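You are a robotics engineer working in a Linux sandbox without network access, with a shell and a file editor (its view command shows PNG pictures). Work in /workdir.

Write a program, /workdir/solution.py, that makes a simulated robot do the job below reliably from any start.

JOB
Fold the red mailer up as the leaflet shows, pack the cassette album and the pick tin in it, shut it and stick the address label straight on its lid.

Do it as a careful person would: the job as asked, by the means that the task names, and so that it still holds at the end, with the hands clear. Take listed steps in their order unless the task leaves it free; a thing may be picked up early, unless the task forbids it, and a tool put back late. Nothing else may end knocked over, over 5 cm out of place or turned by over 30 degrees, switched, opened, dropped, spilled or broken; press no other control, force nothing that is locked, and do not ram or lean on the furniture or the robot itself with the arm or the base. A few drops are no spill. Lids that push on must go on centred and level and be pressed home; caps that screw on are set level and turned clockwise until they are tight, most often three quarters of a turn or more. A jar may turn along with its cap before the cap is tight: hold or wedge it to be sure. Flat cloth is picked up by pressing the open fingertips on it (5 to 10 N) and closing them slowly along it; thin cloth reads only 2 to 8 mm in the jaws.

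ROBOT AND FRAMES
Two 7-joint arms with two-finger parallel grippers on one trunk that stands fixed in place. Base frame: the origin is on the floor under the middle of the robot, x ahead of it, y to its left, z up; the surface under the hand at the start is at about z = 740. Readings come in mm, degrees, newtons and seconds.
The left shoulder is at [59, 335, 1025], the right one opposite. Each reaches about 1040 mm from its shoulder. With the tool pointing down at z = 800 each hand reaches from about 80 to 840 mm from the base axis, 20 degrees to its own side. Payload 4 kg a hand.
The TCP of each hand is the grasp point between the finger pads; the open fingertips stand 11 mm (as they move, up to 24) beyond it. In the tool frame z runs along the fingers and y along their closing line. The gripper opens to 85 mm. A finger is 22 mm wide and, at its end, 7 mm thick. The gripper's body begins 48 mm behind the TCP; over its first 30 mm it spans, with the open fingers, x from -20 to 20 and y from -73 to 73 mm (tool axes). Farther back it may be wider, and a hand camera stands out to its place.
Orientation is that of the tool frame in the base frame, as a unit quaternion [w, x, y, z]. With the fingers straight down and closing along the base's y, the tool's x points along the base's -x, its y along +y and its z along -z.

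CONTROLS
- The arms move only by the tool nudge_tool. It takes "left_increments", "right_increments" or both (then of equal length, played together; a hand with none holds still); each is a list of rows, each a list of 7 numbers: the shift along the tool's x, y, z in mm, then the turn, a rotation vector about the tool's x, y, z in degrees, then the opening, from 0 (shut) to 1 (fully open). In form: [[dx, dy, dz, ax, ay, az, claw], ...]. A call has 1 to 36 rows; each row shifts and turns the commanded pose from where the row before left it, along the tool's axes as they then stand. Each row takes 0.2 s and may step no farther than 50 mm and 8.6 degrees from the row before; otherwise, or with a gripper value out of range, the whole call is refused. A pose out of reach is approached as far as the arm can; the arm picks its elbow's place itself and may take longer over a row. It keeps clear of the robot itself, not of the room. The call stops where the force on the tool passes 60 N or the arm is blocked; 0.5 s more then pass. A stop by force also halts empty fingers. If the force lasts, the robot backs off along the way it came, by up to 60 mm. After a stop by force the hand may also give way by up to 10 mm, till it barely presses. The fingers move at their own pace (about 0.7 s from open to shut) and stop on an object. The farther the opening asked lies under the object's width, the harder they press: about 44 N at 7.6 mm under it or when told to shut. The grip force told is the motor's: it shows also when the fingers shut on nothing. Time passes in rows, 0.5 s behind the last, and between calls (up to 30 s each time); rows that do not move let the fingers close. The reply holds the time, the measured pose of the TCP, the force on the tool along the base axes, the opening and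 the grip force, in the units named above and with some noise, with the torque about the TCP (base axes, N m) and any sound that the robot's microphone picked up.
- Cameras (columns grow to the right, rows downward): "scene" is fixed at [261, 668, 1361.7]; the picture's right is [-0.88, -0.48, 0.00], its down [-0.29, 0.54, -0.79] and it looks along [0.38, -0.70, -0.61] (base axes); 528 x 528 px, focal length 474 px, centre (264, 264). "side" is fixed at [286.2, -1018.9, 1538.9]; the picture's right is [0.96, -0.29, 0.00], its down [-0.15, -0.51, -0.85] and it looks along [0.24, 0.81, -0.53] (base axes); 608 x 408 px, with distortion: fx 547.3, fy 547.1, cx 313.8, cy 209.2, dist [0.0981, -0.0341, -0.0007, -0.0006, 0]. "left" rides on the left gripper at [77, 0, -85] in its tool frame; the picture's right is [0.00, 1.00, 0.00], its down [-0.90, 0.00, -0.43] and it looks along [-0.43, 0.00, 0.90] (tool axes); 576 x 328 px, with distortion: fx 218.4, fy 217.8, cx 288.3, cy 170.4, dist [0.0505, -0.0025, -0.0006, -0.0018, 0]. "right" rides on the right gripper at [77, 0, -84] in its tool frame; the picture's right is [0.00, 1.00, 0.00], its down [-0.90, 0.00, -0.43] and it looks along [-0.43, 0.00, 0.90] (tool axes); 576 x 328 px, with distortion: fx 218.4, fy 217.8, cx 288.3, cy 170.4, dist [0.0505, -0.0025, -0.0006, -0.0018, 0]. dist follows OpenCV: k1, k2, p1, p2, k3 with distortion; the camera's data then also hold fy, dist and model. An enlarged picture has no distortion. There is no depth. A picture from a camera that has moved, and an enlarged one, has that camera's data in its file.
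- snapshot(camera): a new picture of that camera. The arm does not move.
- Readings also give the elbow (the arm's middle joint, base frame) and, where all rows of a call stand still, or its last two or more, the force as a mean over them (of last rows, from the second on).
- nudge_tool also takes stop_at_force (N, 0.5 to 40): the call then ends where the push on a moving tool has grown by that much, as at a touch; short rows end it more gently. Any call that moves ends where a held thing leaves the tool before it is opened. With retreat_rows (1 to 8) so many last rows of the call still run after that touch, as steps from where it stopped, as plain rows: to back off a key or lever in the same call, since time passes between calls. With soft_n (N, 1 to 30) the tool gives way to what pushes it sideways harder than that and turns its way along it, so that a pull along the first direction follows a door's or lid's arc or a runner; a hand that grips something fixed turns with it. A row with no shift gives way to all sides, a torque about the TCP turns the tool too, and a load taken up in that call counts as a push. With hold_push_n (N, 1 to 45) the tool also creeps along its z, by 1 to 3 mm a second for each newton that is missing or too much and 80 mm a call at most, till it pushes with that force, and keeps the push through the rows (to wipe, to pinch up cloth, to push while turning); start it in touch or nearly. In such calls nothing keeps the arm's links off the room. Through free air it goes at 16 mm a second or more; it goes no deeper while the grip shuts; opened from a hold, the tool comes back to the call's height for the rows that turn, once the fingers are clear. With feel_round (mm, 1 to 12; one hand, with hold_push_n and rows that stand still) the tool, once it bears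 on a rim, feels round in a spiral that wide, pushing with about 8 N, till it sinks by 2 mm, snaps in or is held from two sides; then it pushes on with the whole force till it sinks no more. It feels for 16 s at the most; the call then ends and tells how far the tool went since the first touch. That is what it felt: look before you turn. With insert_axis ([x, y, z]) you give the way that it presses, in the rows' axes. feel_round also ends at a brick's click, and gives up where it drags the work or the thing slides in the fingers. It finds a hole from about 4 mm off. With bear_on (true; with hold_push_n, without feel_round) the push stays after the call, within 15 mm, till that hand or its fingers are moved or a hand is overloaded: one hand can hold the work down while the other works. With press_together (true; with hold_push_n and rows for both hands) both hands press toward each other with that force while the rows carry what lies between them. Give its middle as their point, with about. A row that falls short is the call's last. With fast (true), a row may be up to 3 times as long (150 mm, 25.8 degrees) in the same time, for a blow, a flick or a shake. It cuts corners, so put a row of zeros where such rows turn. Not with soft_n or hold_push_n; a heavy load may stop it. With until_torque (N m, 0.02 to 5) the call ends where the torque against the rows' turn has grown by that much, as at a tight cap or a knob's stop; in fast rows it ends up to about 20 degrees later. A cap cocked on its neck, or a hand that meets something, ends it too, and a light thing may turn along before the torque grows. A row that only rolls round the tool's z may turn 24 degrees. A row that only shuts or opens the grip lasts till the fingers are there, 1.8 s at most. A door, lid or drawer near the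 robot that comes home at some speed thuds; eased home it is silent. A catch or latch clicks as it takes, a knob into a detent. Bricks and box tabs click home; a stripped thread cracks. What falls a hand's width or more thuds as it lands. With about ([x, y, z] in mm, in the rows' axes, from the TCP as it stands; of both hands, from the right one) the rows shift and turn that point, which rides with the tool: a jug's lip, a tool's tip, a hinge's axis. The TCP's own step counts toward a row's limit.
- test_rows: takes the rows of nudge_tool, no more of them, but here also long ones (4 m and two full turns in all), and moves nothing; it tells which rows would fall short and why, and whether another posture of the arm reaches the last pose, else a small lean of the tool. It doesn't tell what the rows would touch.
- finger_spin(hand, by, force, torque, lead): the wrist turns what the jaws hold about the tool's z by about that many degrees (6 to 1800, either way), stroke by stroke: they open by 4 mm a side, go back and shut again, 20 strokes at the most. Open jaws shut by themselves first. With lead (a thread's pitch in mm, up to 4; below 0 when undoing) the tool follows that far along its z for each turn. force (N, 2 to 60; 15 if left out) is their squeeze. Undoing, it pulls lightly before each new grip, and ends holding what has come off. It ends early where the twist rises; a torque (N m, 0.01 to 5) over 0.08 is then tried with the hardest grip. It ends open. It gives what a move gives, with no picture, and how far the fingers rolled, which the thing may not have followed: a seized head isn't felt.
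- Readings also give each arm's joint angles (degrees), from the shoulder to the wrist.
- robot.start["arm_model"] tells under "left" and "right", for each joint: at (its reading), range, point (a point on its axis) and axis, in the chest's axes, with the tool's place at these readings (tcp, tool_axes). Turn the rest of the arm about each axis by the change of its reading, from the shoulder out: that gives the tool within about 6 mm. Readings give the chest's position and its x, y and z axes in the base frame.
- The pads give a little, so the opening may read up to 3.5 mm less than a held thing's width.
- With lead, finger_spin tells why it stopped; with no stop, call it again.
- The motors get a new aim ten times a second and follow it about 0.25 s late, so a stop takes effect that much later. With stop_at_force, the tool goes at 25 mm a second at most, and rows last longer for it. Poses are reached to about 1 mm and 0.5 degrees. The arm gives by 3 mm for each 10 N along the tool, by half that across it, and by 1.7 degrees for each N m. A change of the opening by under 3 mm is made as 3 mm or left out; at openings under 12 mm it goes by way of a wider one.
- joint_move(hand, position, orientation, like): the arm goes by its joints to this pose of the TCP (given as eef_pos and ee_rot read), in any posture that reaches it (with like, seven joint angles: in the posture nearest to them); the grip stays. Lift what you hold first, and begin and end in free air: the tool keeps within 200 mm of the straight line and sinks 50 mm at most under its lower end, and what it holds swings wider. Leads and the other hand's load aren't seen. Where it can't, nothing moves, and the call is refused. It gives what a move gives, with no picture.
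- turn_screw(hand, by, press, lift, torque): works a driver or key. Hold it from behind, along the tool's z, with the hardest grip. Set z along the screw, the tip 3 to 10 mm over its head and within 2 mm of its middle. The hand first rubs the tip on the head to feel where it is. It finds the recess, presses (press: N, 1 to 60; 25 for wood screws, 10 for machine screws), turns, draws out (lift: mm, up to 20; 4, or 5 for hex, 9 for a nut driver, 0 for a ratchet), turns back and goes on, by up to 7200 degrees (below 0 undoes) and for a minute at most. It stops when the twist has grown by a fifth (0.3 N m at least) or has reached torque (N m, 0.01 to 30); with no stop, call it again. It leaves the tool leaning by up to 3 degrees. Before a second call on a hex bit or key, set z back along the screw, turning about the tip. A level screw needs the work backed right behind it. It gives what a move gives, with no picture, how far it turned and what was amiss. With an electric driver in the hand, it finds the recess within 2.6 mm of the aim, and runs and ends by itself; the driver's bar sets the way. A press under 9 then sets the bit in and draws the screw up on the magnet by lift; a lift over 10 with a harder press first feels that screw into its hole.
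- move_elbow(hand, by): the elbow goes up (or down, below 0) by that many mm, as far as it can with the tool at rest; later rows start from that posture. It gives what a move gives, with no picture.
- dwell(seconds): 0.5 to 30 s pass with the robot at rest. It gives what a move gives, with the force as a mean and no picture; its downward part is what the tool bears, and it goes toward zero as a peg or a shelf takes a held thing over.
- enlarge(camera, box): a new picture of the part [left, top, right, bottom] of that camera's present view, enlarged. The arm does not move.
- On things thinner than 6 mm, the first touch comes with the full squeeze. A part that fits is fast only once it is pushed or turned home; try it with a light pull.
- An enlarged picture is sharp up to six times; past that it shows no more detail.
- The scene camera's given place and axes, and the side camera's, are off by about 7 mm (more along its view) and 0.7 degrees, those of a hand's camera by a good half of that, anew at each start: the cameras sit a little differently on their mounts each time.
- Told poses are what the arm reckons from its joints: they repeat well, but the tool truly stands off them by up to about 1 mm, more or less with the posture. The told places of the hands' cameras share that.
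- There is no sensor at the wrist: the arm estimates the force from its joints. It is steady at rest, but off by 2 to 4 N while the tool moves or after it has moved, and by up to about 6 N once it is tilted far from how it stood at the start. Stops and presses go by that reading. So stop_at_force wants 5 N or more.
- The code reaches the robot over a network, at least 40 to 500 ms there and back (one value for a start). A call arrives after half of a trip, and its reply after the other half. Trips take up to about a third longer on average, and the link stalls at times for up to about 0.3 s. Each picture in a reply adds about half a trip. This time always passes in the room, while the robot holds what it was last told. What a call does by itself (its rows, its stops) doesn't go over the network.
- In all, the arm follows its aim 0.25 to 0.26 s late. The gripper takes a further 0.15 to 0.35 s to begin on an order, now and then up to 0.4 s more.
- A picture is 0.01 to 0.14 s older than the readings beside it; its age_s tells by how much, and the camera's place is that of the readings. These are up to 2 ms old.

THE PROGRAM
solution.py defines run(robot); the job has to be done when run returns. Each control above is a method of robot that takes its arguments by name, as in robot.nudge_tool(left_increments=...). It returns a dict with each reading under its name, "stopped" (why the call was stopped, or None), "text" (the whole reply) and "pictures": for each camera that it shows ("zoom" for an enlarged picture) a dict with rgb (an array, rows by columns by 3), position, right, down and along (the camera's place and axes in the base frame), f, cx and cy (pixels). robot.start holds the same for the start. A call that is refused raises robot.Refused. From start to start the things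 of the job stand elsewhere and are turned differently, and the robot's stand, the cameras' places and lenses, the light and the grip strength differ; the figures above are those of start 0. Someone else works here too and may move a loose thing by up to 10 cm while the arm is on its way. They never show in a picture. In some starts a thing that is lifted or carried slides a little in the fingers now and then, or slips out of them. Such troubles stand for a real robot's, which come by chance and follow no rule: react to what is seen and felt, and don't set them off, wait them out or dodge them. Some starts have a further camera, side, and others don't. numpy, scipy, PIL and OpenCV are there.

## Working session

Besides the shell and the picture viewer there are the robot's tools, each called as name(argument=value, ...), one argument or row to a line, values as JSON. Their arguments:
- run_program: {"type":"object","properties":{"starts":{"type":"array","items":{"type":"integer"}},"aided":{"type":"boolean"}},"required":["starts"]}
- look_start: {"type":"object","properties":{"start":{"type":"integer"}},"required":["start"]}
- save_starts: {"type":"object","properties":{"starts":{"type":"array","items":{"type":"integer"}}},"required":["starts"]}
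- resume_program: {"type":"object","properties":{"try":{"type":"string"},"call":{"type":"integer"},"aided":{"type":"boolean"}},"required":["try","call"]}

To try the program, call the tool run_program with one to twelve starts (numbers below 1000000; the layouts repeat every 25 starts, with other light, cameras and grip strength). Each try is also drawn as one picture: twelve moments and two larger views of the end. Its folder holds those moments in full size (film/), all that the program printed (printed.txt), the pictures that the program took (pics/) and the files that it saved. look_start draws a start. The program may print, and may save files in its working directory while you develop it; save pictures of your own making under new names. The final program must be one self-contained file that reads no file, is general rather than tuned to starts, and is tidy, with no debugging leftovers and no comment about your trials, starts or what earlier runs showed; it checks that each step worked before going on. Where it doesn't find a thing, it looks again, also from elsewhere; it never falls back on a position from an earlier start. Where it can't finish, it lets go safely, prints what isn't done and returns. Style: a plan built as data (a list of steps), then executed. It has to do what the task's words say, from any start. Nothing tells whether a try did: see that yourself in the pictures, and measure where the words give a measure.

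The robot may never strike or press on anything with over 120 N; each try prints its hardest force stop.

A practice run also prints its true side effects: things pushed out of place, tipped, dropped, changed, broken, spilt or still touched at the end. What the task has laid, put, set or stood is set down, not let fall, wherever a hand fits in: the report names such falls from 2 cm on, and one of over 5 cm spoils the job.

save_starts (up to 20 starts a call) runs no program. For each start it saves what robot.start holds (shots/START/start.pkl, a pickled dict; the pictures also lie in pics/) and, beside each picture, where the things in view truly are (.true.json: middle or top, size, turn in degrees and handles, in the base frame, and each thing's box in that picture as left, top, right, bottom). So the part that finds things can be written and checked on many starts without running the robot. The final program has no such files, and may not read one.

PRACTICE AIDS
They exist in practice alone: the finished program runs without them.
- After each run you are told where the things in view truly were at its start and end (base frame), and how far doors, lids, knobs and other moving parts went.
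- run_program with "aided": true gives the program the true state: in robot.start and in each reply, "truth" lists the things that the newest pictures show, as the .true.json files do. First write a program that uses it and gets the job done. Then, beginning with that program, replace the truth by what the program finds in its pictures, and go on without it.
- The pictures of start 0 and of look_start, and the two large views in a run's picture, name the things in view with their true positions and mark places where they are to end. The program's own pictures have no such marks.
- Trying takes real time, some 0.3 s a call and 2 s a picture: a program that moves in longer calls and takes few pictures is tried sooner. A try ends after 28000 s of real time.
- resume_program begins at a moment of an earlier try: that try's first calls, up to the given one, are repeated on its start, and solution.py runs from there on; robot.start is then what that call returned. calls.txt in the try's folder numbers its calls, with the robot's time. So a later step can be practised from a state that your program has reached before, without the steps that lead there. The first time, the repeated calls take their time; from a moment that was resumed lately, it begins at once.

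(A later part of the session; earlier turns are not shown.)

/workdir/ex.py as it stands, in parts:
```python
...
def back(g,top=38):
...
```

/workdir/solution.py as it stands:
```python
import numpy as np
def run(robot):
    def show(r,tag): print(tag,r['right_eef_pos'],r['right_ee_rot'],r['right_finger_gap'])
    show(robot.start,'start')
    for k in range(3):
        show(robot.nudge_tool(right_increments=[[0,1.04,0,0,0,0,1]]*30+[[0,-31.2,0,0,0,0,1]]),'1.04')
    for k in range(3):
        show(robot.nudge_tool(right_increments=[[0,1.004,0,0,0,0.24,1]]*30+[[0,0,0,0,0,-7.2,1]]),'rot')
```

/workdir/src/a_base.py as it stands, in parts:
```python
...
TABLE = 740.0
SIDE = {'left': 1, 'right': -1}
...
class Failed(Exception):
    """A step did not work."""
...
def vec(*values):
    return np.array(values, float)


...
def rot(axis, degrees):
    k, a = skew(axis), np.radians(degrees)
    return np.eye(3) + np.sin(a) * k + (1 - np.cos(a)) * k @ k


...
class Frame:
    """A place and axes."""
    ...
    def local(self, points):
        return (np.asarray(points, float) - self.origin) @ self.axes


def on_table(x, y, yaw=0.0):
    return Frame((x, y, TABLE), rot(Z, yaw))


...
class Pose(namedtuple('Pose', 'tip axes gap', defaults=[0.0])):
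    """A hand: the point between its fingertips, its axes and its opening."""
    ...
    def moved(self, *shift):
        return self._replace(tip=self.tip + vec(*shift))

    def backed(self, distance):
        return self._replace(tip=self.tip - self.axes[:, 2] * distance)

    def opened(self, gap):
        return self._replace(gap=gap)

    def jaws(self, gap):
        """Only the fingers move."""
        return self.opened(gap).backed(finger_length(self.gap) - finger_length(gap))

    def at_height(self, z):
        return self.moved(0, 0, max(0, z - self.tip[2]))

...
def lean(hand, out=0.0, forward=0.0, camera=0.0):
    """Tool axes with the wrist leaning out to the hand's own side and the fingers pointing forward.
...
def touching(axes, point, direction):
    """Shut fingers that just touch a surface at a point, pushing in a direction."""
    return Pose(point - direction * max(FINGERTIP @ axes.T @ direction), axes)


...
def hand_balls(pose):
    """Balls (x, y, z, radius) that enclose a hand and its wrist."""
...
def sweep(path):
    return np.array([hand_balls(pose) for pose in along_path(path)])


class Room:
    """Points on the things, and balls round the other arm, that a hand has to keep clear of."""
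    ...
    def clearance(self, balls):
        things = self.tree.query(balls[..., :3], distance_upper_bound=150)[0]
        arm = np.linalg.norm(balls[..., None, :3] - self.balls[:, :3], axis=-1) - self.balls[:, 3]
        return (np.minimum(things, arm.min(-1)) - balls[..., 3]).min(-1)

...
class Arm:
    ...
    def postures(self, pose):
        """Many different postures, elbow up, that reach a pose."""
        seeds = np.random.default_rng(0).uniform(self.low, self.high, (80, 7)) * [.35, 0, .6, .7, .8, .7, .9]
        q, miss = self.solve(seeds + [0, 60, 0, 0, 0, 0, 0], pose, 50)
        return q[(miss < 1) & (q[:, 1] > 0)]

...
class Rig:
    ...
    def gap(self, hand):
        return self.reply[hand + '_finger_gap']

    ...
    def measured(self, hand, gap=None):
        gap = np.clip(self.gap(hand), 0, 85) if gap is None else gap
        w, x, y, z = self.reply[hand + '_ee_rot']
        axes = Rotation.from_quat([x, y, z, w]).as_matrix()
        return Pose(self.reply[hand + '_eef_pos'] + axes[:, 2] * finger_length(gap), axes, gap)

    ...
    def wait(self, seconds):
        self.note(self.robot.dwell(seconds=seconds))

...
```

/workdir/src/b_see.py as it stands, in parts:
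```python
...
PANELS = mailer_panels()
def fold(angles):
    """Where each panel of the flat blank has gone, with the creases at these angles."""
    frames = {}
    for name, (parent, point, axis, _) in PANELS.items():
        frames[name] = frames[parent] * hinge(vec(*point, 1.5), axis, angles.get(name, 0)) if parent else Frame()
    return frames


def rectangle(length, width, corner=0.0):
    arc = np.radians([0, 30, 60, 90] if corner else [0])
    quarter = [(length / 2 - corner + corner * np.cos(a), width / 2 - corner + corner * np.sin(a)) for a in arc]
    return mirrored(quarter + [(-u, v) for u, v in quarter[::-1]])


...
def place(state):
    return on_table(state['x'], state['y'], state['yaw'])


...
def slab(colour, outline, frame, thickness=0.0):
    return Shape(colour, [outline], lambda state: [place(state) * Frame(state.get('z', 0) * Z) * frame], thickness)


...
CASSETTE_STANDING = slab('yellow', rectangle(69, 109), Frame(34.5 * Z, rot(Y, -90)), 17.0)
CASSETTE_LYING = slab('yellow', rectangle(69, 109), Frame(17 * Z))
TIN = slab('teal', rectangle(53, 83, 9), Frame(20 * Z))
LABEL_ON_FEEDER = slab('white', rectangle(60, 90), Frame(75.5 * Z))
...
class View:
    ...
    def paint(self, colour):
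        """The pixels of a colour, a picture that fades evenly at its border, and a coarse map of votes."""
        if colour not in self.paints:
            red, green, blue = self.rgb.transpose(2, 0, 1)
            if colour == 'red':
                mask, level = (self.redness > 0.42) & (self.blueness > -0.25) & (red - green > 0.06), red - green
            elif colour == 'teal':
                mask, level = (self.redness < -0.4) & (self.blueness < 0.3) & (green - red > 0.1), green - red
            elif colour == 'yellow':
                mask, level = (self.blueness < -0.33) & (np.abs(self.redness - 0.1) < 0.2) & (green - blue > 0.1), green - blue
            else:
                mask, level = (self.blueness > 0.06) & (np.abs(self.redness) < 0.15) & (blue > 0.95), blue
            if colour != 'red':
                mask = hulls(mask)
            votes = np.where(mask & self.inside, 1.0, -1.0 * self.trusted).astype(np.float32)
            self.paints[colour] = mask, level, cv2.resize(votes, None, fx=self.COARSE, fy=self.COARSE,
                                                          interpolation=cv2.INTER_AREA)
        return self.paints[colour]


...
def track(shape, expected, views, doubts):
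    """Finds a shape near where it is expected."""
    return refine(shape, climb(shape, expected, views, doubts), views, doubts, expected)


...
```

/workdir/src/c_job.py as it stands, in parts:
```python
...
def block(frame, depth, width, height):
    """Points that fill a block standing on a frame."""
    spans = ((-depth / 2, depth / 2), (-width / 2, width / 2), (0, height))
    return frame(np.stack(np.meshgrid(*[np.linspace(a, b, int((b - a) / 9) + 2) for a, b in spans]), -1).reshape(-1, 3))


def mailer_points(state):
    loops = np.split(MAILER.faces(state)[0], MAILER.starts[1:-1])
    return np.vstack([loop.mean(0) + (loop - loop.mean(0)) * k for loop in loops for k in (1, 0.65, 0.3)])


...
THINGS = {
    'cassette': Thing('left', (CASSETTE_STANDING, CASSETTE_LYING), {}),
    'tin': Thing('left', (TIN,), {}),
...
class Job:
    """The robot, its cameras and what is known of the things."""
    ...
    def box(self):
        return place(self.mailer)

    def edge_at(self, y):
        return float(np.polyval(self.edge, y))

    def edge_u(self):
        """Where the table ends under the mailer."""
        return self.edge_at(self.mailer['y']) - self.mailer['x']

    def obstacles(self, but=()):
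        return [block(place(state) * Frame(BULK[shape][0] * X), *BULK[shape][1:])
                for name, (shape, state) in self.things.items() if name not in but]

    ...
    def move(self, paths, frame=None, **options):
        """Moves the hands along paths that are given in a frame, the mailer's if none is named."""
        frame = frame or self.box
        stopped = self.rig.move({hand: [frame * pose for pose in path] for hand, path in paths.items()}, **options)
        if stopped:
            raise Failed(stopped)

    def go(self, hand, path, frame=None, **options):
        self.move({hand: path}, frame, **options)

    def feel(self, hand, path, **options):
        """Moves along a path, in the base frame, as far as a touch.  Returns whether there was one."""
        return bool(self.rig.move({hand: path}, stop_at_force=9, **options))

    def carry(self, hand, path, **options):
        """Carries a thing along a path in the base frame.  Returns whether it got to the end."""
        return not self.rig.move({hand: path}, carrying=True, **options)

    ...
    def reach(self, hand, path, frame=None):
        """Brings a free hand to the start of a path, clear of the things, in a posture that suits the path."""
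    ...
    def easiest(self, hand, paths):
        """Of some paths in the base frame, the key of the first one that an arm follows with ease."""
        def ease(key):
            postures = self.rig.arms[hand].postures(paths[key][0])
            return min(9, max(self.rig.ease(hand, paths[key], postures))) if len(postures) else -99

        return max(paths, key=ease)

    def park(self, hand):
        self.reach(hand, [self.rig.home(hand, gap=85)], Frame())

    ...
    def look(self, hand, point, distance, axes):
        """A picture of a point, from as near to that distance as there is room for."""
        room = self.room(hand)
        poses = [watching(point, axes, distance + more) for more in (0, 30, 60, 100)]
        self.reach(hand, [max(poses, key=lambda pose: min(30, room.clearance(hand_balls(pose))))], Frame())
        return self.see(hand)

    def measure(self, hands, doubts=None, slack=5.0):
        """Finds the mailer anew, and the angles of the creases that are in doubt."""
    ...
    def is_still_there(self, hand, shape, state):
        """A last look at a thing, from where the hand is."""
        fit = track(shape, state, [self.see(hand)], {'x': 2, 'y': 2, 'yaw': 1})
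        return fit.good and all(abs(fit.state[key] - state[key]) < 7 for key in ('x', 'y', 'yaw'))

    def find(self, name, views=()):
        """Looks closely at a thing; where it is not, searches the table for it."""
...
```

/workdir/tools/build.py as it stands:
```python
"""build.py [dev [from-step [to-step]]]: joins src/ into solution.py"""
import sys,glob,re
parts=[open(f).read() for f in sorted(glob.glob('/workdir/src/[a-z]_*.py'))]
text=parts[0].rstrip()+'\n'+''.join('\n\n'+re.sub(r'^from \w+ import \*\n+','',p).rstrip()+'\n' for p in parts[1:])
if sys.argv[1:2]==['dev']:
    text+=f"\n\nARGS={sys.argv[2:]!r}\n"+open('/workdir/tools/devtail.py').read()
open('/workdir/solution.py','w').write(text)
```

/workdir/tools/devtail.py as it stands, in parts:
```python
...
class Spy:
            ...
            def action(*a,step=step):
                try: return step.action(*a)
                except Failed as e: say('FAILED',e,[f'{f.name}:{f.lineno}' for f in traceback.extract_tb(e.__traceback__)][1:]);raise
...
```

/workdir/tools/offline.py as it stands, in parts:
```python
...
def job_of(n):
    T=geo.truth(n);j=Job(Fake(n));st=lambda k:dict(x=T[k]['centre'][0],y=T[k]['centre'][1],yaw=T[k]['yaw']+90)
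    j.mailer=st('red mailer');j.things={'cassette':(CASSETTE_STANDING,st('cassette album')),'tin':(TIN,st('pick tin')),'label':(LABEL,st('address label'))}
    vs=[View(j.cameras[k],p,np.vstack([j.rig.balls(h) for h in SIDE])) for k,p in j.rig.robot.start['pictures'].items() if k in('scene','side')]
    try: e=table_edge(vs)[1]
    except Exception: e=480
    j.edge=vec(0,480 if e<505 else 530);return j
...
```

View /workdir/view/sheet.png

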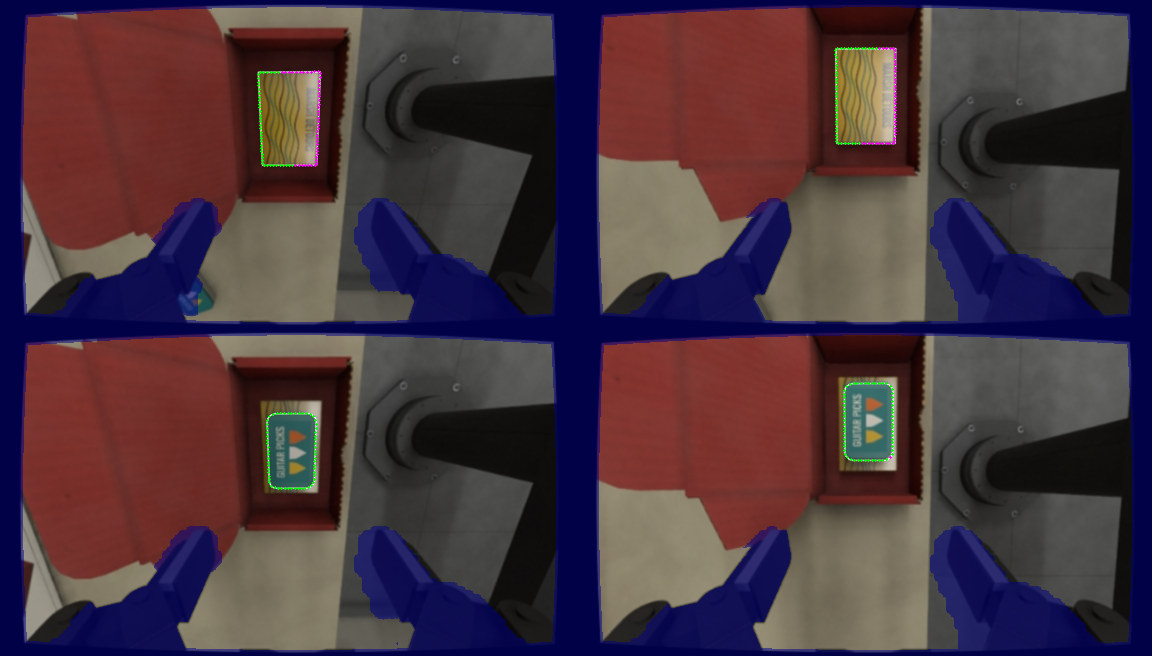

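```bash
cd /workdir; cat tools/off2.py tools/offline.py; python3 - <<'E'
p='/workdir/src/b_see.py';s=open(p).read()
s=s.replace('''TIN = slab(''','''CASSETTE_PACKED = slab('not red', rectangle(69, 109), Frame(17 * Z))
TIN = slab(''')
s=s.replace('''            elif colour == 'teal':''','''            elif colour == 'not red':
                mask, level = ~self.paint('red')[0] & (green > 0.3), green
            elif colour == 'teal':''')
s=s.replace("            if colour != 'red':\n","            if colour not in ('red', 'not red'):\n")
open(p,'w').write(s)
p='/workdir/src/c_job.py';s=open(p).read()
s=s.replace("return fit.good and all(abs(fit.state[key]","return fit.match > 0.4 and fit.count > 20 and all(abs(fit.state[key]")
open(p,'w').write(s)
E
cat > src/e_pack.py <<'E'
from d_fold import *


# ---------------------------------------------------------------------------------------------
# Packing.  A thing's frame has y along its length.  To reach far, the hand may tilt (the wrist
# comes toward the robot) and roll (the wrist goes along the thing).
# ---------------------------------------------------------------------------------------------

Item = namedtuple('Item', 'lying packed width floor')
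ITEMS = {'cassette': Item(CASSETTE_LYING, CASSETTE_PACKED, 69, 3), 'tin': Item(TIN, TIN, 53, 20)}
LID_BACK = {'back': 84, 'lid': -35}


def across(roll):
    return lean('left', roll, 0, 90)


def tilted_cassette(angle, roll, gap, lift=0.0):
    """Fingers on the faces of the standing cassette, which leans on its near edge by an angle."""
    return Frame(vec(-8.5, 0, lift), rot(Y, -angle)) * Pose(vec(8.5, 0, 47), across(roll), gap)


def laying_path(roll):
    """Leans the cassette far over, then lowers its top on the lower finger and draws that out."""
    def lower_finger(x, z, angle):
        return Frame((x, 0, z + abs(roll) / 10), rot(Y, -angle)) * Pose(11 * X, across(roll), 22)

    return ([tilted_cassette(62, roll, gap, lift) for gap, lift in ((8, 8), (8, 0), (22, 0))]
            + [lower_finger(*spot) for spot in ((-63.5, 24, 62), (-70.5, 10, 45), (-88.5, 10, 45), (-108, 100, 45))])


def over_item(width, tilt=0.0, roll=0.0):
    """Fingers at the sides of a flat thing, with their tips just clear of what it lies on."""
    return Frame(vec(-width / 2, 0, 0), rot(Y, -tilt)) * Pose(vec(width / 2, 0, 4 + abs(roll) / 8), across(roll), width)


def packing_spot(job):
    """A place well on the table where the opened box is out of the hands' way."""
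    grips = [place(state) * (tilted_cassette(15, 0, 75) if shape is CASSETTE_STANDING else over_item(85))
             for name, (shape, state) in job.things.items() if name in ITEMS]
    hands = np.vstack([sweep([pose.moved(0, 0, 100), pose]).reshape(-1, 4) for pose in grips])
    things = Room(job.obstacles())

    def merit(state):
        points = mailer_points(state)
        return min(35, things.tree.query(points)[0].min(), Room([points]).clearance(hands)) - abs(state['y'] + 10) / 12

    return max(({**job.mailer, **LID_BACK, 'x': job.edge_at(y) + 80, 'y': y, 'yaw': 0} for y in range(-140, 101, 10)), key=merit)


def move_inward(job):
    """The right hand, which has the wall, slides the box away from the table's edge."""
    spot, held = packing_spot(job), job.rig.told['right']
    wall = Pose(job.box.local(held.tip), job.box.axes.T @ held.axes)
    job.go('right', [wall.moved(0, 0, 7)], mm=3)
    job.mailer.update({key: spot[key] for key in ('x', 'y', 'yaw')})
    job.go('right', [wall.moved(0, 0, 7), wall], mm=8, deg=2)
    job.measure(['left'], {'back': 3, 'lid': 4})
    if job.edge_u() > -62:
        raise Failed("the box still hangs over the table's edge")


def lean_lid_back(job):
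    """Bends the lid back, so that a hand has room over the box."""
    def pushed(angle):
        frame = fold({'back': 85, 'lid': angle})['lid']
        return touching(lean('left', 25, 25), frame((175, 35, 3)), -frame.axes[:, 2])

    start = max(20, job.mailer['lid'] + 20)
    path = [pushed(start).moved(-20, 50, 30)] + [pushed(angle) for angle in np.linspace(start, -66, 10)]
    job.reach('left', path)
    job.go('left', path[1:], mm=10)
    job.rig.wait(4)
    job.go('left', [pushed(-40), pushed(-20), pushed(0), pushed(0).moved(-40, 60, 60)])
    job.mailer.update(LID_BACK)
    job.measure(['left'], {'back': 3, 'lid': 10})
    if job.mailer['lid'] > -22:
        raise Failed('the lid does not stay back')
    wall = job.rig.told['right'].moved(0, 0, 4)
    job.go('right', [wall.opened(gap) for gap in (0, 10, 20, 30, 30)] + [wall.opened(30).moved(0, 0, 80)], Frame())
    job.park('right')


def laying_spot(job, roll):
    """Free table near the cassette where it can be laid down and taken again from above."""
    state = job.things['cassette'][1]
    room = Room(job.obstacles(['cassette']) + [mailer_points(job.mailer)])
    lying = Frame(-43 * X)
    points = block(lying, 69, 109, 69)
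    balls = np.vstack([sweep(laying_path(roll)).reshape(-1, 4), hand_balls(lying * over_item(69).jaws(85)),
                       np.column_stack([points, np.zeros(len(points))])])

    def merit(spot):
        frame = on_table(*spot)
        return (min(30, room.clearance(np.column_stack([frame(balls[:, :3]), balls[:, 3]])))
                - np.hypot(spot[0] - state['x'], spot[1] - state['y']) / 25 - abs(spot[2]) / 10)

    near = int(job.edge_at(250)) + 130
    return on_table(*max(((x, y, yaw) for x in range(760, near, -25) for y in range(80, 440, 25) for yaw in (-20, 0, 20)), key=merit))


def holds(job, width):
    return abs(job.rig.gap('left') - width + 1) < 4


def back_out(job, gap):
    """Opens the left hand where it is and lifts it straight up."""
    job.grip('left', gap)
    job.go('left', [job.rig.told['left'].at_height(TABLE + 75)], Frame(), mm=12)
    job.go('left', [job.rig.told['left'].moved(-10, 0, 60)], Frame())


def lay_down(job, state):
    here = place(state)
    leans = ((0, 0), (12, 0), (12, 15), (12, -15), (24, 0), (24, 15), (24, -15), (24, 30), (24, -30))
    tilt, roll = job.easiest('left', {way: [here * tilted_cassette(*way, 75, lift) for lift in (70, 0)] for way in leans})
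    there, path, grip = laying_spot(job, roll), laying_path(roll), tilted_cassette(tilt, roll, 50 + tilt)
    job.reach('left', [here * grip.moved(0, 0, 70), here * grip] + [there * pose for pose in path], Frame())
    if not job.is_still_there('left', CASSETTE_STANDING, state) or job.feel('left', [here * grip], mm=10):
        return back_out(job, grip.gap)
    job.go('left', [grip.opened(gap) for gap in (*range(40 + tilt, 15, -8), 8, 8, 8)], here)
    between = np.linspace(here.origin, there.origin, 12)
    lift = 8 if np.linalg.norm(between - place(job.things['tin'][1]).origin, axis=1).min() > 125 else 30
    way = [frame * tilted_cassette(tilt, roll, 8, lift) for frame in (here, there)] + [there * path[0]]
    if not (holds(job, 17) and job.carry('left', way, mm=25, deg=5) and holds(job, 17)):
        return back_out(job, 70)
    job.feel('left', [there * path[1]], mm=3)
    job.grip('left', 22)
    job.go('left', path[3:6], there, mm=3, deg=3)
    job.go('left', path[6:], there)
    job.things['cassette'] = CASSETTE_LYING, dict(zip(('x', 'y', 'yaw'), (*there(-43 * X)[:2], there.yaw)))


def lay_cassette(job):
    """The cassette stands on its edge, and is too tall for the box that way."""
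    for _ in range(6):
        shape, state = job.find('cassette')
        if shape is CASSETTE_LYING:
            return state
        lay_down(job, state)
    raise Failed('the cassette does not lie down')


def is_packed(job, item):
    """Looks into the box from above."""
    views = [job.look('left', job.box((0, v, 20)), 270, job.box.axes @ across(12 + v / 2)) for v in (-10, 20)]
    expected = {**{key: job.mailer[key] for key in ('x', 'y', 'yaw')}, 'z': item.floor}
    fit = track(item.packed, expected, views, {'x': 8, 'y': 15, 'yaw': 8, 'z': 5})
    return fit.match > 0.5 and fit.count > 30 and fit.state['z'] < item.floor + 8


def put_in(job, item, state):
    """Takes a flat thing across its width, carries it low to the box and sets it down inside."""
    here = place(state)
    leans = ((0, 0), (0, 12), (0, -12), (6, 0), (6, 20), (6, -20), (12, 0), (12, 20), (12, -20))
    tilt, roll = job.easiest('left', {way: [here * over_item(item.width, *way).moved(0, 0, z) for z in (80, 0)] for way in leans})
    grip, level = over_item(item.width, tilt, roll), over_item(item.width, 0, roll).jaws(item.width - 8)
    beside, over, inside = (job.box * level.moved(*shift) for shift in ((-15, 165, 28), (0, 0, 64), (0, 0, item.floor)))
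    job.reach('left', [here * grip.jaws(85).moved(0, 0, 55), here * grip, over], Frame())
    if not job.is_still_there('left', item.lying, state) or job.feel('left', [here * grip.jaws(85)], mm=10):
        return back_out(job, 85)
    job.go('left', [grip.jaws(item.width + more) for more in (6, 0, -4, -8, -8, -8)], here)
    way = [job.rig.told['left'].moved(0, 0, 28), beside, beside.moved(0, 0, 36), over, over.moved(0, 0, -20)]
    if holds(job, item.width) and job.carry('left', way, mm=25) and holds(job, item.width):
        job.feel('left', [inside], mm=5)
    back_out(job, item.width + 5)


def pack(job, name):
    for _ in range(6):
        job.measure(['left'], {'back': 2, 'lid': 5})
        put_in(job, ITEMS[name], lay_cassette(job) if name == 'cassette' else job.find(name)[1])
        if is_packed(job, ITEMS[name]):
            del job.things[name]
            return
    raise Failed(f'the {name} is not in the box')
E
cat > src/z_plan.py <<'E'
from g_label import *


# ---------------------------------------------------------------------------------------------
# The plan
# ---------------------------------------------------------------------------------------------

Step = namedtuple('Step', 'name action arguments tries', defaults=[(), 1])

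PLAN = [
    Step('find the things', survey, tries=3),
    Step("bring the blank to the table's edge", drag_blank),
    Step('raise the front wall', raise_front_wall),
    Step('raise the back wall', raise_back_wall),
    Step('hold the back wall', clamp_back_wall),
    Step('fold the right ears in', fold_ears, ('right',)),
    Step('square the front wall', square_front_wall),
    Step('fold and lock the right wall', fold_side, ('right',)),
    Step('hold the right wall', change_hands),
    Step('fold the left ears in', fold_ears, ('left',)),
    Step('fold and lock the left wall', fold_side, ('left',)),
    Step('move the box in from the edge', move_inward),
    Step('lean the lid back', lean_lid_back, tries=2),
    Step('lay the cassette flat', lay_cassette),
    Step('pack the cassette', pack, ('cassette',)),
    Step('pack the tin', pack, ('tin',)),
    Step('hold the lid upright', hold_lid),
    Step("fold the lid's left wing in", fold_left_wing),
    Step("fold the lid's right wing in", fold_right_wing),
    Step('tuck the flap in and shut the lid', shut_lid),
    Step('peel the label off', peel_label, tries=4),
    Step('stick the label on the lid', stick_label),
    Step('smooth the label down', smooth_label),
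    Step('take the hands away', withdraw),
]


def carry_out(job, step):
    for tries_left in reversed(range(step.tries)):
        try:
            return step.action(job, *step.arguments)
        except Failed:
            if not tries_left:
                raise


def let_go(job):
    """Sets down what a hand still carries, opens both hands and draws them back."""
    rig = job.rig
    for hand in SIDE:
        rig.told[hand] = pose = rig.measured(hand, rig.told[hand].gap)
        if rig.gap(hand) > pose.gap + 4 and rig.gap(hand) > 14:
            job.feel(hand, [pose.moved(0, 0, TABLE - pose.tip[2])], mm=5)
        pose = rig.told[hand].jaws(min(85, rig.gap(hand) + 12))
        rig.move({hand: [pose] * 3})
        job.feel(hand, [pose.backed(90), pose.backed(90).moved(0, 0, 60)], mm=10)


def run(robot):
    job = Job(robot)
    for index, step in enumerate(PLAN):
        try:
            carry_out(job, step)
        except (Failed, robot.Refused) as reason:
            let_go(job)
            print(f'Stopped: {reason}.  Not done:', '; '.join(step.name for step in PLAN[index:]))
            return
E
cat > tools/off2.py <<'E'
from offline import *
for n in range(25):
    job=job_of(n);job.mailer.update({k:90 for k in PANELS if 'wing' not in k and k not in('floor','lid','flap')})
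    job.mailer=packing_spot(job);st=job.things['cassette'][1];here=place(st)
    leans=((0,0),(12,0),(12,15),(12,-15),(24,0),(24,15),(24,-15),(24,30),(24,-30))
    paths={way:[here*tilted_cassette(*way,75,lift) for lift in (70,0)] for way in leans}
    way=job.easiest('left',paths);there=laying_spot(job,way[1])
    def e(path):
        P=job.rig.arms['left'].postures(path[0]);return round(max(job.rig.ease('left',path,P))) if len(P) else -99
    print(n,'box',round(job.mailer['x']),job.mailer['y'],'cas',[round(st[k]) for k in('x','y','yaw')],way,e(paths[way]),'there',there.origin[:2],round(there.yaw),e(paths[way]+[there*p for p in laying_path(way[1])]))
E
cd tools; python3 off2.py
```

```text
from offline import *
for n in map(int,sys.argv[1:]) if sys.argv[1:] else range(25):
    j=job_of(n);t=time.time()
    for h in SIDE: j.rig.reply=dict(j.rig.reply)
    j.rig.balls=lambda h:np.array([[0,0,0,0.]])
    j.mailer.update({f'{h} {p}':90 for h in SIDE for p in('front ear','back ear','outer','ridge','inner')},front=90)
    j.mailer=packing_spot(j);box=Room([mailer_points(j.mailer)]);things=Room(j.obstacles());F=j.box
    c=lambda room,path:min(99,round(float(room.clearance(sweep(path)).min())))
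    here=place(j.things['cassette'][1]);there=laying_spot(j);t1=time.time()-t
    def ease(h,path):
        q=j.rig.arms[h].postures(path[0]);return round(max(j.rig.ease(h,path,q))) if len(q) else -99
    ec=[ease('left',[here*tilted_cassette(a,75,l) for l in(70,0)]) for a in(0,12,24)]
    et=[ease('left',[place(j.things['tin'][1])*over_item(53,a).moved(0,0,z) for z in(80,0)]) for a in(0,6,12)]
    L=LABEL.frames(j.things['label'][1])[0]
    el=[ease('right',[L*p for p in peeling_path(a)]) for a in(75,60,45,30,15)]
    room=Room(j.obstacles(['cassette'])+[mailer_points(j.mailer)])
    print(n,F.origin[:2],'box',round(things.tree.query(mailer_points(j.mailer))[0].min()),'pick',c(box,[here*tilted_cassette(12,62,l) for l in(70,0)]),'Rlid',c(things,[F*lid_grip('right',-37,70,o) for o in(130,0)]+[F*wing_push('right',a) for a in(-30,60,155)]),
      'lay',there.origin[:2],round(there.yaw),c(room,[there*p for p in laying_path()]),ease('left',[there*p for p in laying_path()]),ease('left',[there*Frame(-43*X)*over_item(69).moved(0,0,z) for z in(60,0)]),'cas',ec,'tin',et,'lab',el,round(t1,1),flush=True)
import sys;sys.path[:0]=['/workdir/src','/workdir/tools']
from z_plan import *
import geo,time
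np.set_printoptions(precision=1,suppress=True,linewidth=200)
EDGES={}
class Fake:
    def __init__(s,n): s.start=geo.start(n)
def job_of(n):
    T=geo.truth(n);j=Job(Fake(n));st=lambda k:dict(x=T[k]['centre'][0],y=T[k]['centre'][1],yaw=T[k]['yaw']+90)
    j.mailer=st('red mailer');j.things={'cassette':(CASSETTE_STANDING,st('cassette album')),'tin':(TIN,st('pick tin')),'label':(LABEL,st('address label'))}
    vs=[View(j.cameras[k],p,np.vstack([j.rig.balls(h) for h in SIDE])) for k,p in j.rig.robot.start['pictures'].items() if k in('scene','side')]
    try: e=table_edge(vs)[1]
    except Exception: e=480
    j.edge=vec(0,480 if e<505 else 530);return j
if __name__=='__main__':
  for n in range(25):
    j=job_of(n);t=time.time();spot=work_spot(j);room=Room(j.obstacles());F=on_table(*spot)
    c=lambda path:round(float(room.clearance(sweep([F*p for p in path])).min()))if room.clearance(sweep([F*p for p in path])).min()<999 else 999
    blank=mailer_points({'x':0,'y':0,'yaw':0})-TABLE*Z
    r=drag_route(j,spot)
    print(n,spot[:2],'fork',c(fork_path(-13)),'clamp',c(clamp_path()),'ears',[c(ears_path(h)) for h in SIDE],'side',[c(sum(side_path(h,-13),[])) for h in SIDE],'blank',round(room.tree.query(F(blank))[0].min()),'drag',round(room.tree.query(j.box(blank))[0].min()),round(min(room.tree.query(on_table(*s)(blank))[0].min() for s in r)),round(time.time()-t,1))Traceback (most recent call last):
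  File "/workdir/tools/off2.py", line 4, in <module>
    job.mailer=packing_spot(job);st=job.things['cassette'][1];here=place(st)
               ~~~~~~~~~~~~^^^^^
  File "/workdir/src/e_pack.py", line 42, in packing_spot
    things = Room(job.obstacles())
                  ~~~~~~~~~~~~~^^
  File "/workdir/src/c_job.py", line 54, in obstacles
    return [block(place(state) * Frame(BULK[shape][0] * X), *BULK[shape][1:])
                                       ~~~~^^^^^^^
KeyError: <b_see.Shape object at 0x7fbd85162250>
```

```bash
cd /workdir/tools; sed -i "s/'label':(LABEL,/'label':(LABEL_ON_FEEDER,/" offline.py; sed -i "s/    job.mailer=packing_spot/    job.rig.balls=lambda h:np.array([[0,0,0,0.]]);job.mailer=packing_spot/" off2.py; python3 off2.py
```

```text
0 box 560 -10 cas [771, 270, -23] (0, 0) 13 there [760. 380.] 0 13
1 box 560 -10 cas [701, 368, -17] (0, 0) 30 there [735. 430.] 0 19
2 box 560 -10 cas [828, 301, 4] (12, 0) 30 there [760. 230.] 0 23
3 box 610 -10 cas [772, 279, -3] (0, 0) 13 there [735. 230.] 0 13
4 box 560 -10 cas [750, 226, 36] (0, 0) 26 there [760. 405.] 0 21
5 box 610 -40 cas [853, 137, 39] (12, 15) 25 there [760. 255.] 0 22
6 box 610 -70 cas [755, 170, 13] (0, 0) 13 there [760. 180.] 0 13
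7 box 560 -10 cas [747, 345, 38] (0, 0) 30 there [760. 255.] 0 21
8 box 560 -10 cas [824, 297, 9] (12, 0) 30 there [760. 405.] 0 21
9 box 560 -10 cas [808, 332, 32] (12, 0) 30 there [760. 405.] 0 21
10 box 560 -10 cas [835, 283, -5] (12, 0) 27 there [735. 380.] 0 18
11 box 560 -10 cas [822, 237, 27] (12, 0) 23 there [760. 380.] 0 21
12 box 560 -10 cas [746, 385, -4] (0, 0) 30 there [735. 430.] 0 19
13 box 560 -10 cas [749, 223, -32] (0, 0) 26 there [760. 230.] 0 21
14 box 560 -10 cas [729, 234, 7] (0, 0) 30 there [760. 305.] -20 26
15 box 610 -10 cas [866, 232, -5] (24, 0) 30 there [710. 205.] 0 18
16 box 610 -10 cas [836, 221, -26] (12, 0) 18 there [760. 255.] 0 18
17 box 560 -10 cas [859, 250, -20] (12, -15) 18 there [660. 255.] 0 15
18 box 560 -10 cas [781, 236, -20] (12, 0) 30 there [760. 380.] 0 21
19 box 560 -10 cas [828, 255, 20] (12, 0) 25 there [660. 230.] 0 9
20 box 560 -10 cas [770, 229, -19] (12, 0) 30 there [760. 230.] 0 23
21 box 610 -10 cas [842, 225, 4] (12, 0) 15 there [685. 230.] 0 12
22 box 560 -10 cas [741, 218, 21] (0, 0) 30 there [685. 255.] 0 11
23 box 610 -10 cas [773, 263, -13] (12, 0) 30 there [710. 180.] -20 16
24 box 560 -10 cas [706, 371, -18] (0, 0) 30 there [760. 230.] 0 23
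```

```bash
cd /workdir; python3 tools/build.py dev; nproc; cat > tools/ends.sh <<'E'
#!/bin/bash
for f in /workdir/runs/$1*/log.txt; do echo "$(basename $(dirname $f)): $(grep -c FAILED $f) $(grep -a END $f | sed -E 's/ (RFE|RBE|RO|RR|RI|LFE|LBE|LO|LR|LI)=(8[6-9]|9[0-4])//g; s/\(old\)//g' | cut -c1-${W:-260})"; done
E
chmod +x tools/ends.sh
```

```text
2
```

run_program(
  starts=[0,1,2,3,4,5,6,7,9,10],
  aided=true,
)

```text
start 0: the program ran to its end; ended at 161 s after 90 calls; force stops 0; side effects: none; picture: runs/079_start0/film.png
truly, at the start (base frame, mm): red mailer middle [629.0, 0.0, 741.0], turned -79.0 degrees; cassette album middle [771.0, 270.0, 774.0], turned -113.0 degrees; red mailer inside top [633.0, 0.0, 743.0], turned -79.0 degrees; pick tin middle [542.0, 293.0, 750.0], turned -105.0 degrees; address label middle [583.0, -301.0, 816.0], turned -116.0 degrees; red mailer right front ear middle [573.0, -122.0, 741.0], turned to -0.0 degrees (shut 90.0, open 0.0); red mailer right wall top middle [656.0, -141.0, 741.0], turned to 0.0 degrees (shut 90.0, open 0.0); red mailer right outer wall middle [650.0, -112.0, 741.0], turned to -0.0 degrees (shut 90.0, open 0.0); red mailer right inner wall middle [661.0, -168.0, 741.0], turned to 0.0 degrees (shut 90.0, open 0.0); red mailer front wall middle [551.0, -15.0, 741.0], turned to 0.0 degrees (shut 90.0, open 0.0); label feeder middle [631.0, -324.0, 777.0], turned -116.0 degrees; red mailer right back ear middle [726.0, -92.0, 741.0], turned to 0.0 degrees (shut 90.0, open 0.0); red mailer left front ear middle [531.0, 91.0, 741.0], turned to -0.0 degrees (shut 90.0, open 0.0); red mailer back wall middle [707.0, 15.0, 741.0], turned to -0.0 degrees (shut 90.0,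 open 0.0); red mailer left inner wall middle [596.0, 168.0, 741.0], turned to 0.0 degrees (shut 90.0, open 0.0); red mailer left wall top middle [601.0, 140.0, 741.0], turned to 0.0 degrees (shut 90.0, open 0.0)
truly, at the end (base frame, mm): red mailer middle [493.0, 0.0, 742.0], turned -88.0 degrees; cassette album middle [771.0, 270.0, 774.0], turned -113.0 degrees; red mailer inside top [497.0, 0.0, 743.0], turned -88.0 degrees; pick tin middle [542.0, 293.0, 750.0], turned -105.0 degrees; address label middle [583.0, -301.0, 816.0], turned -116.0 degrees; red mailer right outer wall middle [497.0, -114.0, 742.0], turned to 0.2 degrees (shut 90.0, open 0.0); red mailer left outer wall middle [490.0, 114.0, 742.0], turned to 0.1 degrees (shut 90.0, open 0.0); red mailer right wall top middle [497.0, -143.0, 742.0], turned to -0.0 degrees (shut 90.0, open 0.0); red mailer left wall top middle [489.0, 143.0, 742.0], turned to -0.0 degrees (shut 90.0, open 0.0); red mailer right inner wall middle [498.0, -171.0, 742.0], turned to -0.0 degrees (shut 90.0, open 0.0); red mailer left inner wall middle [488.0, 171.0, 742.0], turned to -0.0 degrees (shut 90.0, open 0.0); red mailer left back ear middle [568.0, 111.0, 742.0], turned to 0.0 degrees (shut 90.0, open 0.0); red mailer right back ear middle [574.0, -106.0, 742.0], turned to 0.0 degrees (shut 90.0, open 0.0); red mailer right front ear middle [418.0, -110.0, 742.0], turned to 0.0 degrees (shut 90.0, open 0.0); red mailer left front ear middle [412.0, 106.0, 742.0], turned to 0.0 degrees (shut 90.0, open 0.0); red mailer back wall middle [573.0, 3.0, 742.0], turned to -0.0 degrees (shut 90.0, open 0.0)
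truly, parts that move: red mailer right front ear turns from 90 (shut) to 0 (open) degrees: -0 at the start, -0 to -0 on the way, 0 at the end; red mailer right wall top turns from 90 (shut) to 0 (open) degrees: 0 at the start, 0 to 0 on the way, -0 at the end; red mailer right outer wall turns from 90 (shut) to 0 (open) degrees: -0 at the start, -0 to 0.2 on the way, 0.2 at the end; red mailer right inner wall turns from 90 (shut) to 0 (open) degrees: 0 at the start, 0 to 0 on the way, -0 at the end; red mailer front wall turns from 90 (shut) to 0 (open) degrees: 0 at the start, 0 to 0.1 on the way, 0.1 at the end; red mailer right back ear turns from 90 (shut) to 0 (open) degrees: 0 at the start, 0 to 0 on the way, 0 at the end; red mailer left front ear turns from 90 (shut) to 0 (open) degrees: -0 at the start, -0 to -0 on the way, 0 at the end; red mailer back wall turns from 90 (shut) to 0 (open) degrees: -0 at the start, -0 to -0 on the way, -0 at the end
failed at 1 bring the blank to the table's edge: the blank does not come to the table's edge 161s real 151s

start 1: the program ran to its end; ended at 47 s after 25 calls; force stops 0; side effects: none; picture: runs/079_start1/film.png
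truly, at the start (base frame, mm): red mailer middle [635.0, 69.0, 741.0], turned -92.0 degrees; cassette album middle [701.0, 368.0, 774.0], turned -107.0 degrees; red mailer inside top [639.0, 69.0, 743.0], turned -92.0 degrees; pick tin middle [584.0, 322.0, 750.0], turned -82.0 degrees; address label middle [583.0, -342.0, 816.0], turned -68.0 degrees; red mailer left front ear middle [561.0, 180.0, 741.0], turned to -0.0 degrees (shut 90.0, open 0.0); red mailer right front ear middle [552.0, -36.0, 741.0], turned to -0.0 degrees (shut 90.0, open 0.0); red mailer left inner wall middle [641.0, 240.0, 741.0], turned to 0.0 degrees (shut 90.0, open 0.0); red mailer left wall top middle [640.0, 212.0, 741.0], turned to 0.0 degrees (shut 90.0, open 0.0); red mailer left outer wall middle [639.0, 183.0, 741.0], turned to -0.0 degrees (shut 90.0, open 0.0); red mailer right inner wall middle [628.0, -102.0, 741.0], turned to 0.0 degrees (shut 90.0, open 0.0); red mailer right wall top middle [629.0, -74.0, 741.0], turned to 0.0 degrees (shut 90.0, open 0.0); red mailer right outer wall middle [630.0, -45.0, 741.0], turned to -0.0 degrees (shut 90.0, open 0.0); red mailer front wall middle [556.0, 72.0, 741.0], turned to 0.0 degrees (shut 90.0, open 0.0); label feeder middle [632.0, -323.0, 777.0], turned -68.0 degrees; red mailer left back ear middle [717.0, 174.0, 741.0], turned to 0.0 degrees (shut 90.0, open 0.0)
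truly, at the end (base frame, mm): red mailer middle [635.0, 69.0, 741.0], turned -92.0 degrees; cassette album middle [701.0, 368.0, 774.0], turned -107.0 degrees; red mailer inside top [639.0, 69.0, 743.0], turned -92.0 degrees; pick tin middle [584.0, 322.0, 750.0], turned -82.0 degrees; address label middle [583.0, -342.0, 816.0], turned -68.0 degrees; label feeder middle [632.0, -323.0, 777.0], turned -68.0 degrees; red mailer left front ear middle [561.0, 180.0, 741.0], turned to -0.0 degrees (shut 90.0, open 0.0); red mailer left inner wall middle [641.0, 240.0, 741.0], turned to 0.0 degrees (shut 90.0, open 0.0); red mailer left wall top middle [640.0, 212.0, 741.0], turned to 0.0 degrees (shut 90.0, open 0.0); red mailer left outer wall middle [639.0, 183.0, 741.0], turned to -0.0 degrees (shut 90.0, open 0.0); red mailer front wall middle [556.0, 72.0, 741.0], turned to 0.0 degrees (shut 90.0, open 0.0); red mailer right inner wall middle [628.0, -102.0, 741.0], turned to 0.0 degrees (shut 90.0, open 0.0); red mailer right front ear middle [552.0, -36.0, 741.0], turned to -0.0 degrees (shut 90.0, open 0.0); red mailer right wall top middle [629.0, -74.0, 741.0], turned to 0.0 degrees (shut 90.0, open 0.0); red mailer left back ear middle [717.0, 174.0, 741.0], turned to 0.0 degrees (shut 90.0, open 0.0)
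truly, parts that move: red mailer left front ear turns from 90 (shut) to 0 (open) degrees: -0 at the start, -0 to -0 on the way, -0 at the end; red mailer right front ear turns from 90 (shut) to 0 (open) degrees: -0 at the start, -0 to -0 on the way, -0 at the end; red mailer left inner wall turns from 90 (shut) to 0 (open) degrees: 0 at the start, 0 to 0 on the way, 0 at the end; red mailer left wall top turns from 90 (shut) to 0 (open) degrees: 0 at the start, 0 to 0 on the way, 0 at the end; red mailer left outer wall turns from 90 (shut) to 0 (open) degrees: -0 at the start, -0 to -0 on the way, -0 at the end; red mailer right inner wall turns from 90 (shut) to 0 (open) degrees: 0 at the start, 0 to 0 on the way, 0 at the end; red mailer right wall top turns from 90 (shut) to 0 (open) degrees: 0 at the start, 0 to 0 on the way, 0 at the end; red mailer right outer wall turns from 90 (shut) to 0 (open) degrees: -0 at the start, -0 to -0 on the way, -0 at the end
failed at 0 find the things: it found no way there; nothing moved 47s real 37s

start 2: the program ran to its end; ended at 636 s after 276 calls; force stops 0; side effects: none; picture: runs/079_start2/film.png
truly, at the start (base frame, mm): red mailer middle [594.0, 12.0, 741.0], turned -89.0 degrees; cassette album middle [828.0, 301.0, 774.0], turned -86.0 degrees; red mailer inside top [598.0, 12.0, 743.0], turned -89.0 degrees; pick tin middle [553.0, 328.0, 750.0], turned -86.0 degrees; address label middle [756.0, -213.0, 816.0], turned -101.0 degrees; red mailer right front ear middle [518.0, -98.0, 741.0], turned to -0.0 degrees (shut 90.0, open 0.0); red mailer front wall middle [515.0, 11.0, 741.0], turned to 0.0 degrees (shut 90.0, open 0.0); red mailer right wall top middle [597.0,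 -131.0, 741.0], turned to 0.0 degrees (shut 90.0, open 0.0); red mailer right outer wall middle [597.0, -102.0, 741.0], turned to -0.0 degrees (shut 90.0, open 0.0); red mailer right inner wall middle [598.0, -159.0, 741.0], turned to 0.0 degrees (shut 90.0, open 0.0); red mailer left inner wall middle [590.0, 183.0, 741.0], turned to 0.0 degrees (shut 90.0, open 0.0); red mailer left front ear middle [514.0, 119.0, 741.0], turned to -0.0 degrees (shut 90.0, open 0.0); red mailer left wall top middle [591.0, 155.0, 741.0], turned to 0.0 degrees (shut 90.0, open 0.0); red mailer left outer wall middle [592.0, 126.0, 741.0], turned to -0.0 degrees (shut 90.0, open 0.0); red mailer right back ear middle [675.0, -94.0, 741.0], turned to 0.0 degrees (shut 90.0, open 0.0); red mailer back wall middle [674.0, 14.0, 741.0], turned to -0.0 degrees (shut 90.0, open 0.0)
truly, at the end (base frame, mm): red mailer middle [558.0, -10.0, 741.0], turned -90.0 degrees; cassette album middle [828.0, 301.0, 774.0], turned -86.0 degrees; red mailer inside top [562.0, -10.0, 743.0], turned -90.0 degrees; pick tin middle [553.0, 328.0, 750.0], turned -86.0 degrees; address label middle [756.0, -213.0, 816.0], turned -101.0 degrees; red mailer left lid wing middle [652.0, 85.0, 834.0], turned to 1.1 degrees (shut 90.0, open 0.0); red mailer tuck flap middle [699.0, -10.0, 889.0], turned to -0.0 degrees (shut 90.0, open 0.0); red mailer left back ear middle [592.0, 75.0, 768.0], turned to 89.4 degrees (shut 90.0, open 0.0); red mailer right wall top middle [558.0, -95.0, 793.0], turned to 88.7 degrees (shut 90.0, open 0.0); red mailer lid middle [651.0, -10.0, 832.0], turned to -33.9 degrees (shut 90.0, open 0.0); red mailer left wall top middle [558.0, 75.0, 793.0], turned to 89.6 degrees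 (shut 90.0, open 0.0); red mailer right lid wing middle [652.0, -105.0, 833.0], turned to 0.0 degrees (shut 90.0, open 0.0); red mailer left outer wall middle [558.0, 79.0, 767.0], turned to 89.4 degrees (shut 90.0, open 0.0); red mailer left inner wall middle [558.0, 71.0, 768.0], turned to 89.6 degrees (shut 90.0, open 0.0); red mailer right outer wall middle [558.0, -99.0, 767.0], turned to 89.4 degrees (shut 90.0, open 0.0); red mailer right back ear middle [591.0, -95.0, 768.0], turned to 89.4 degrees (shut 90.0, open 0.0)
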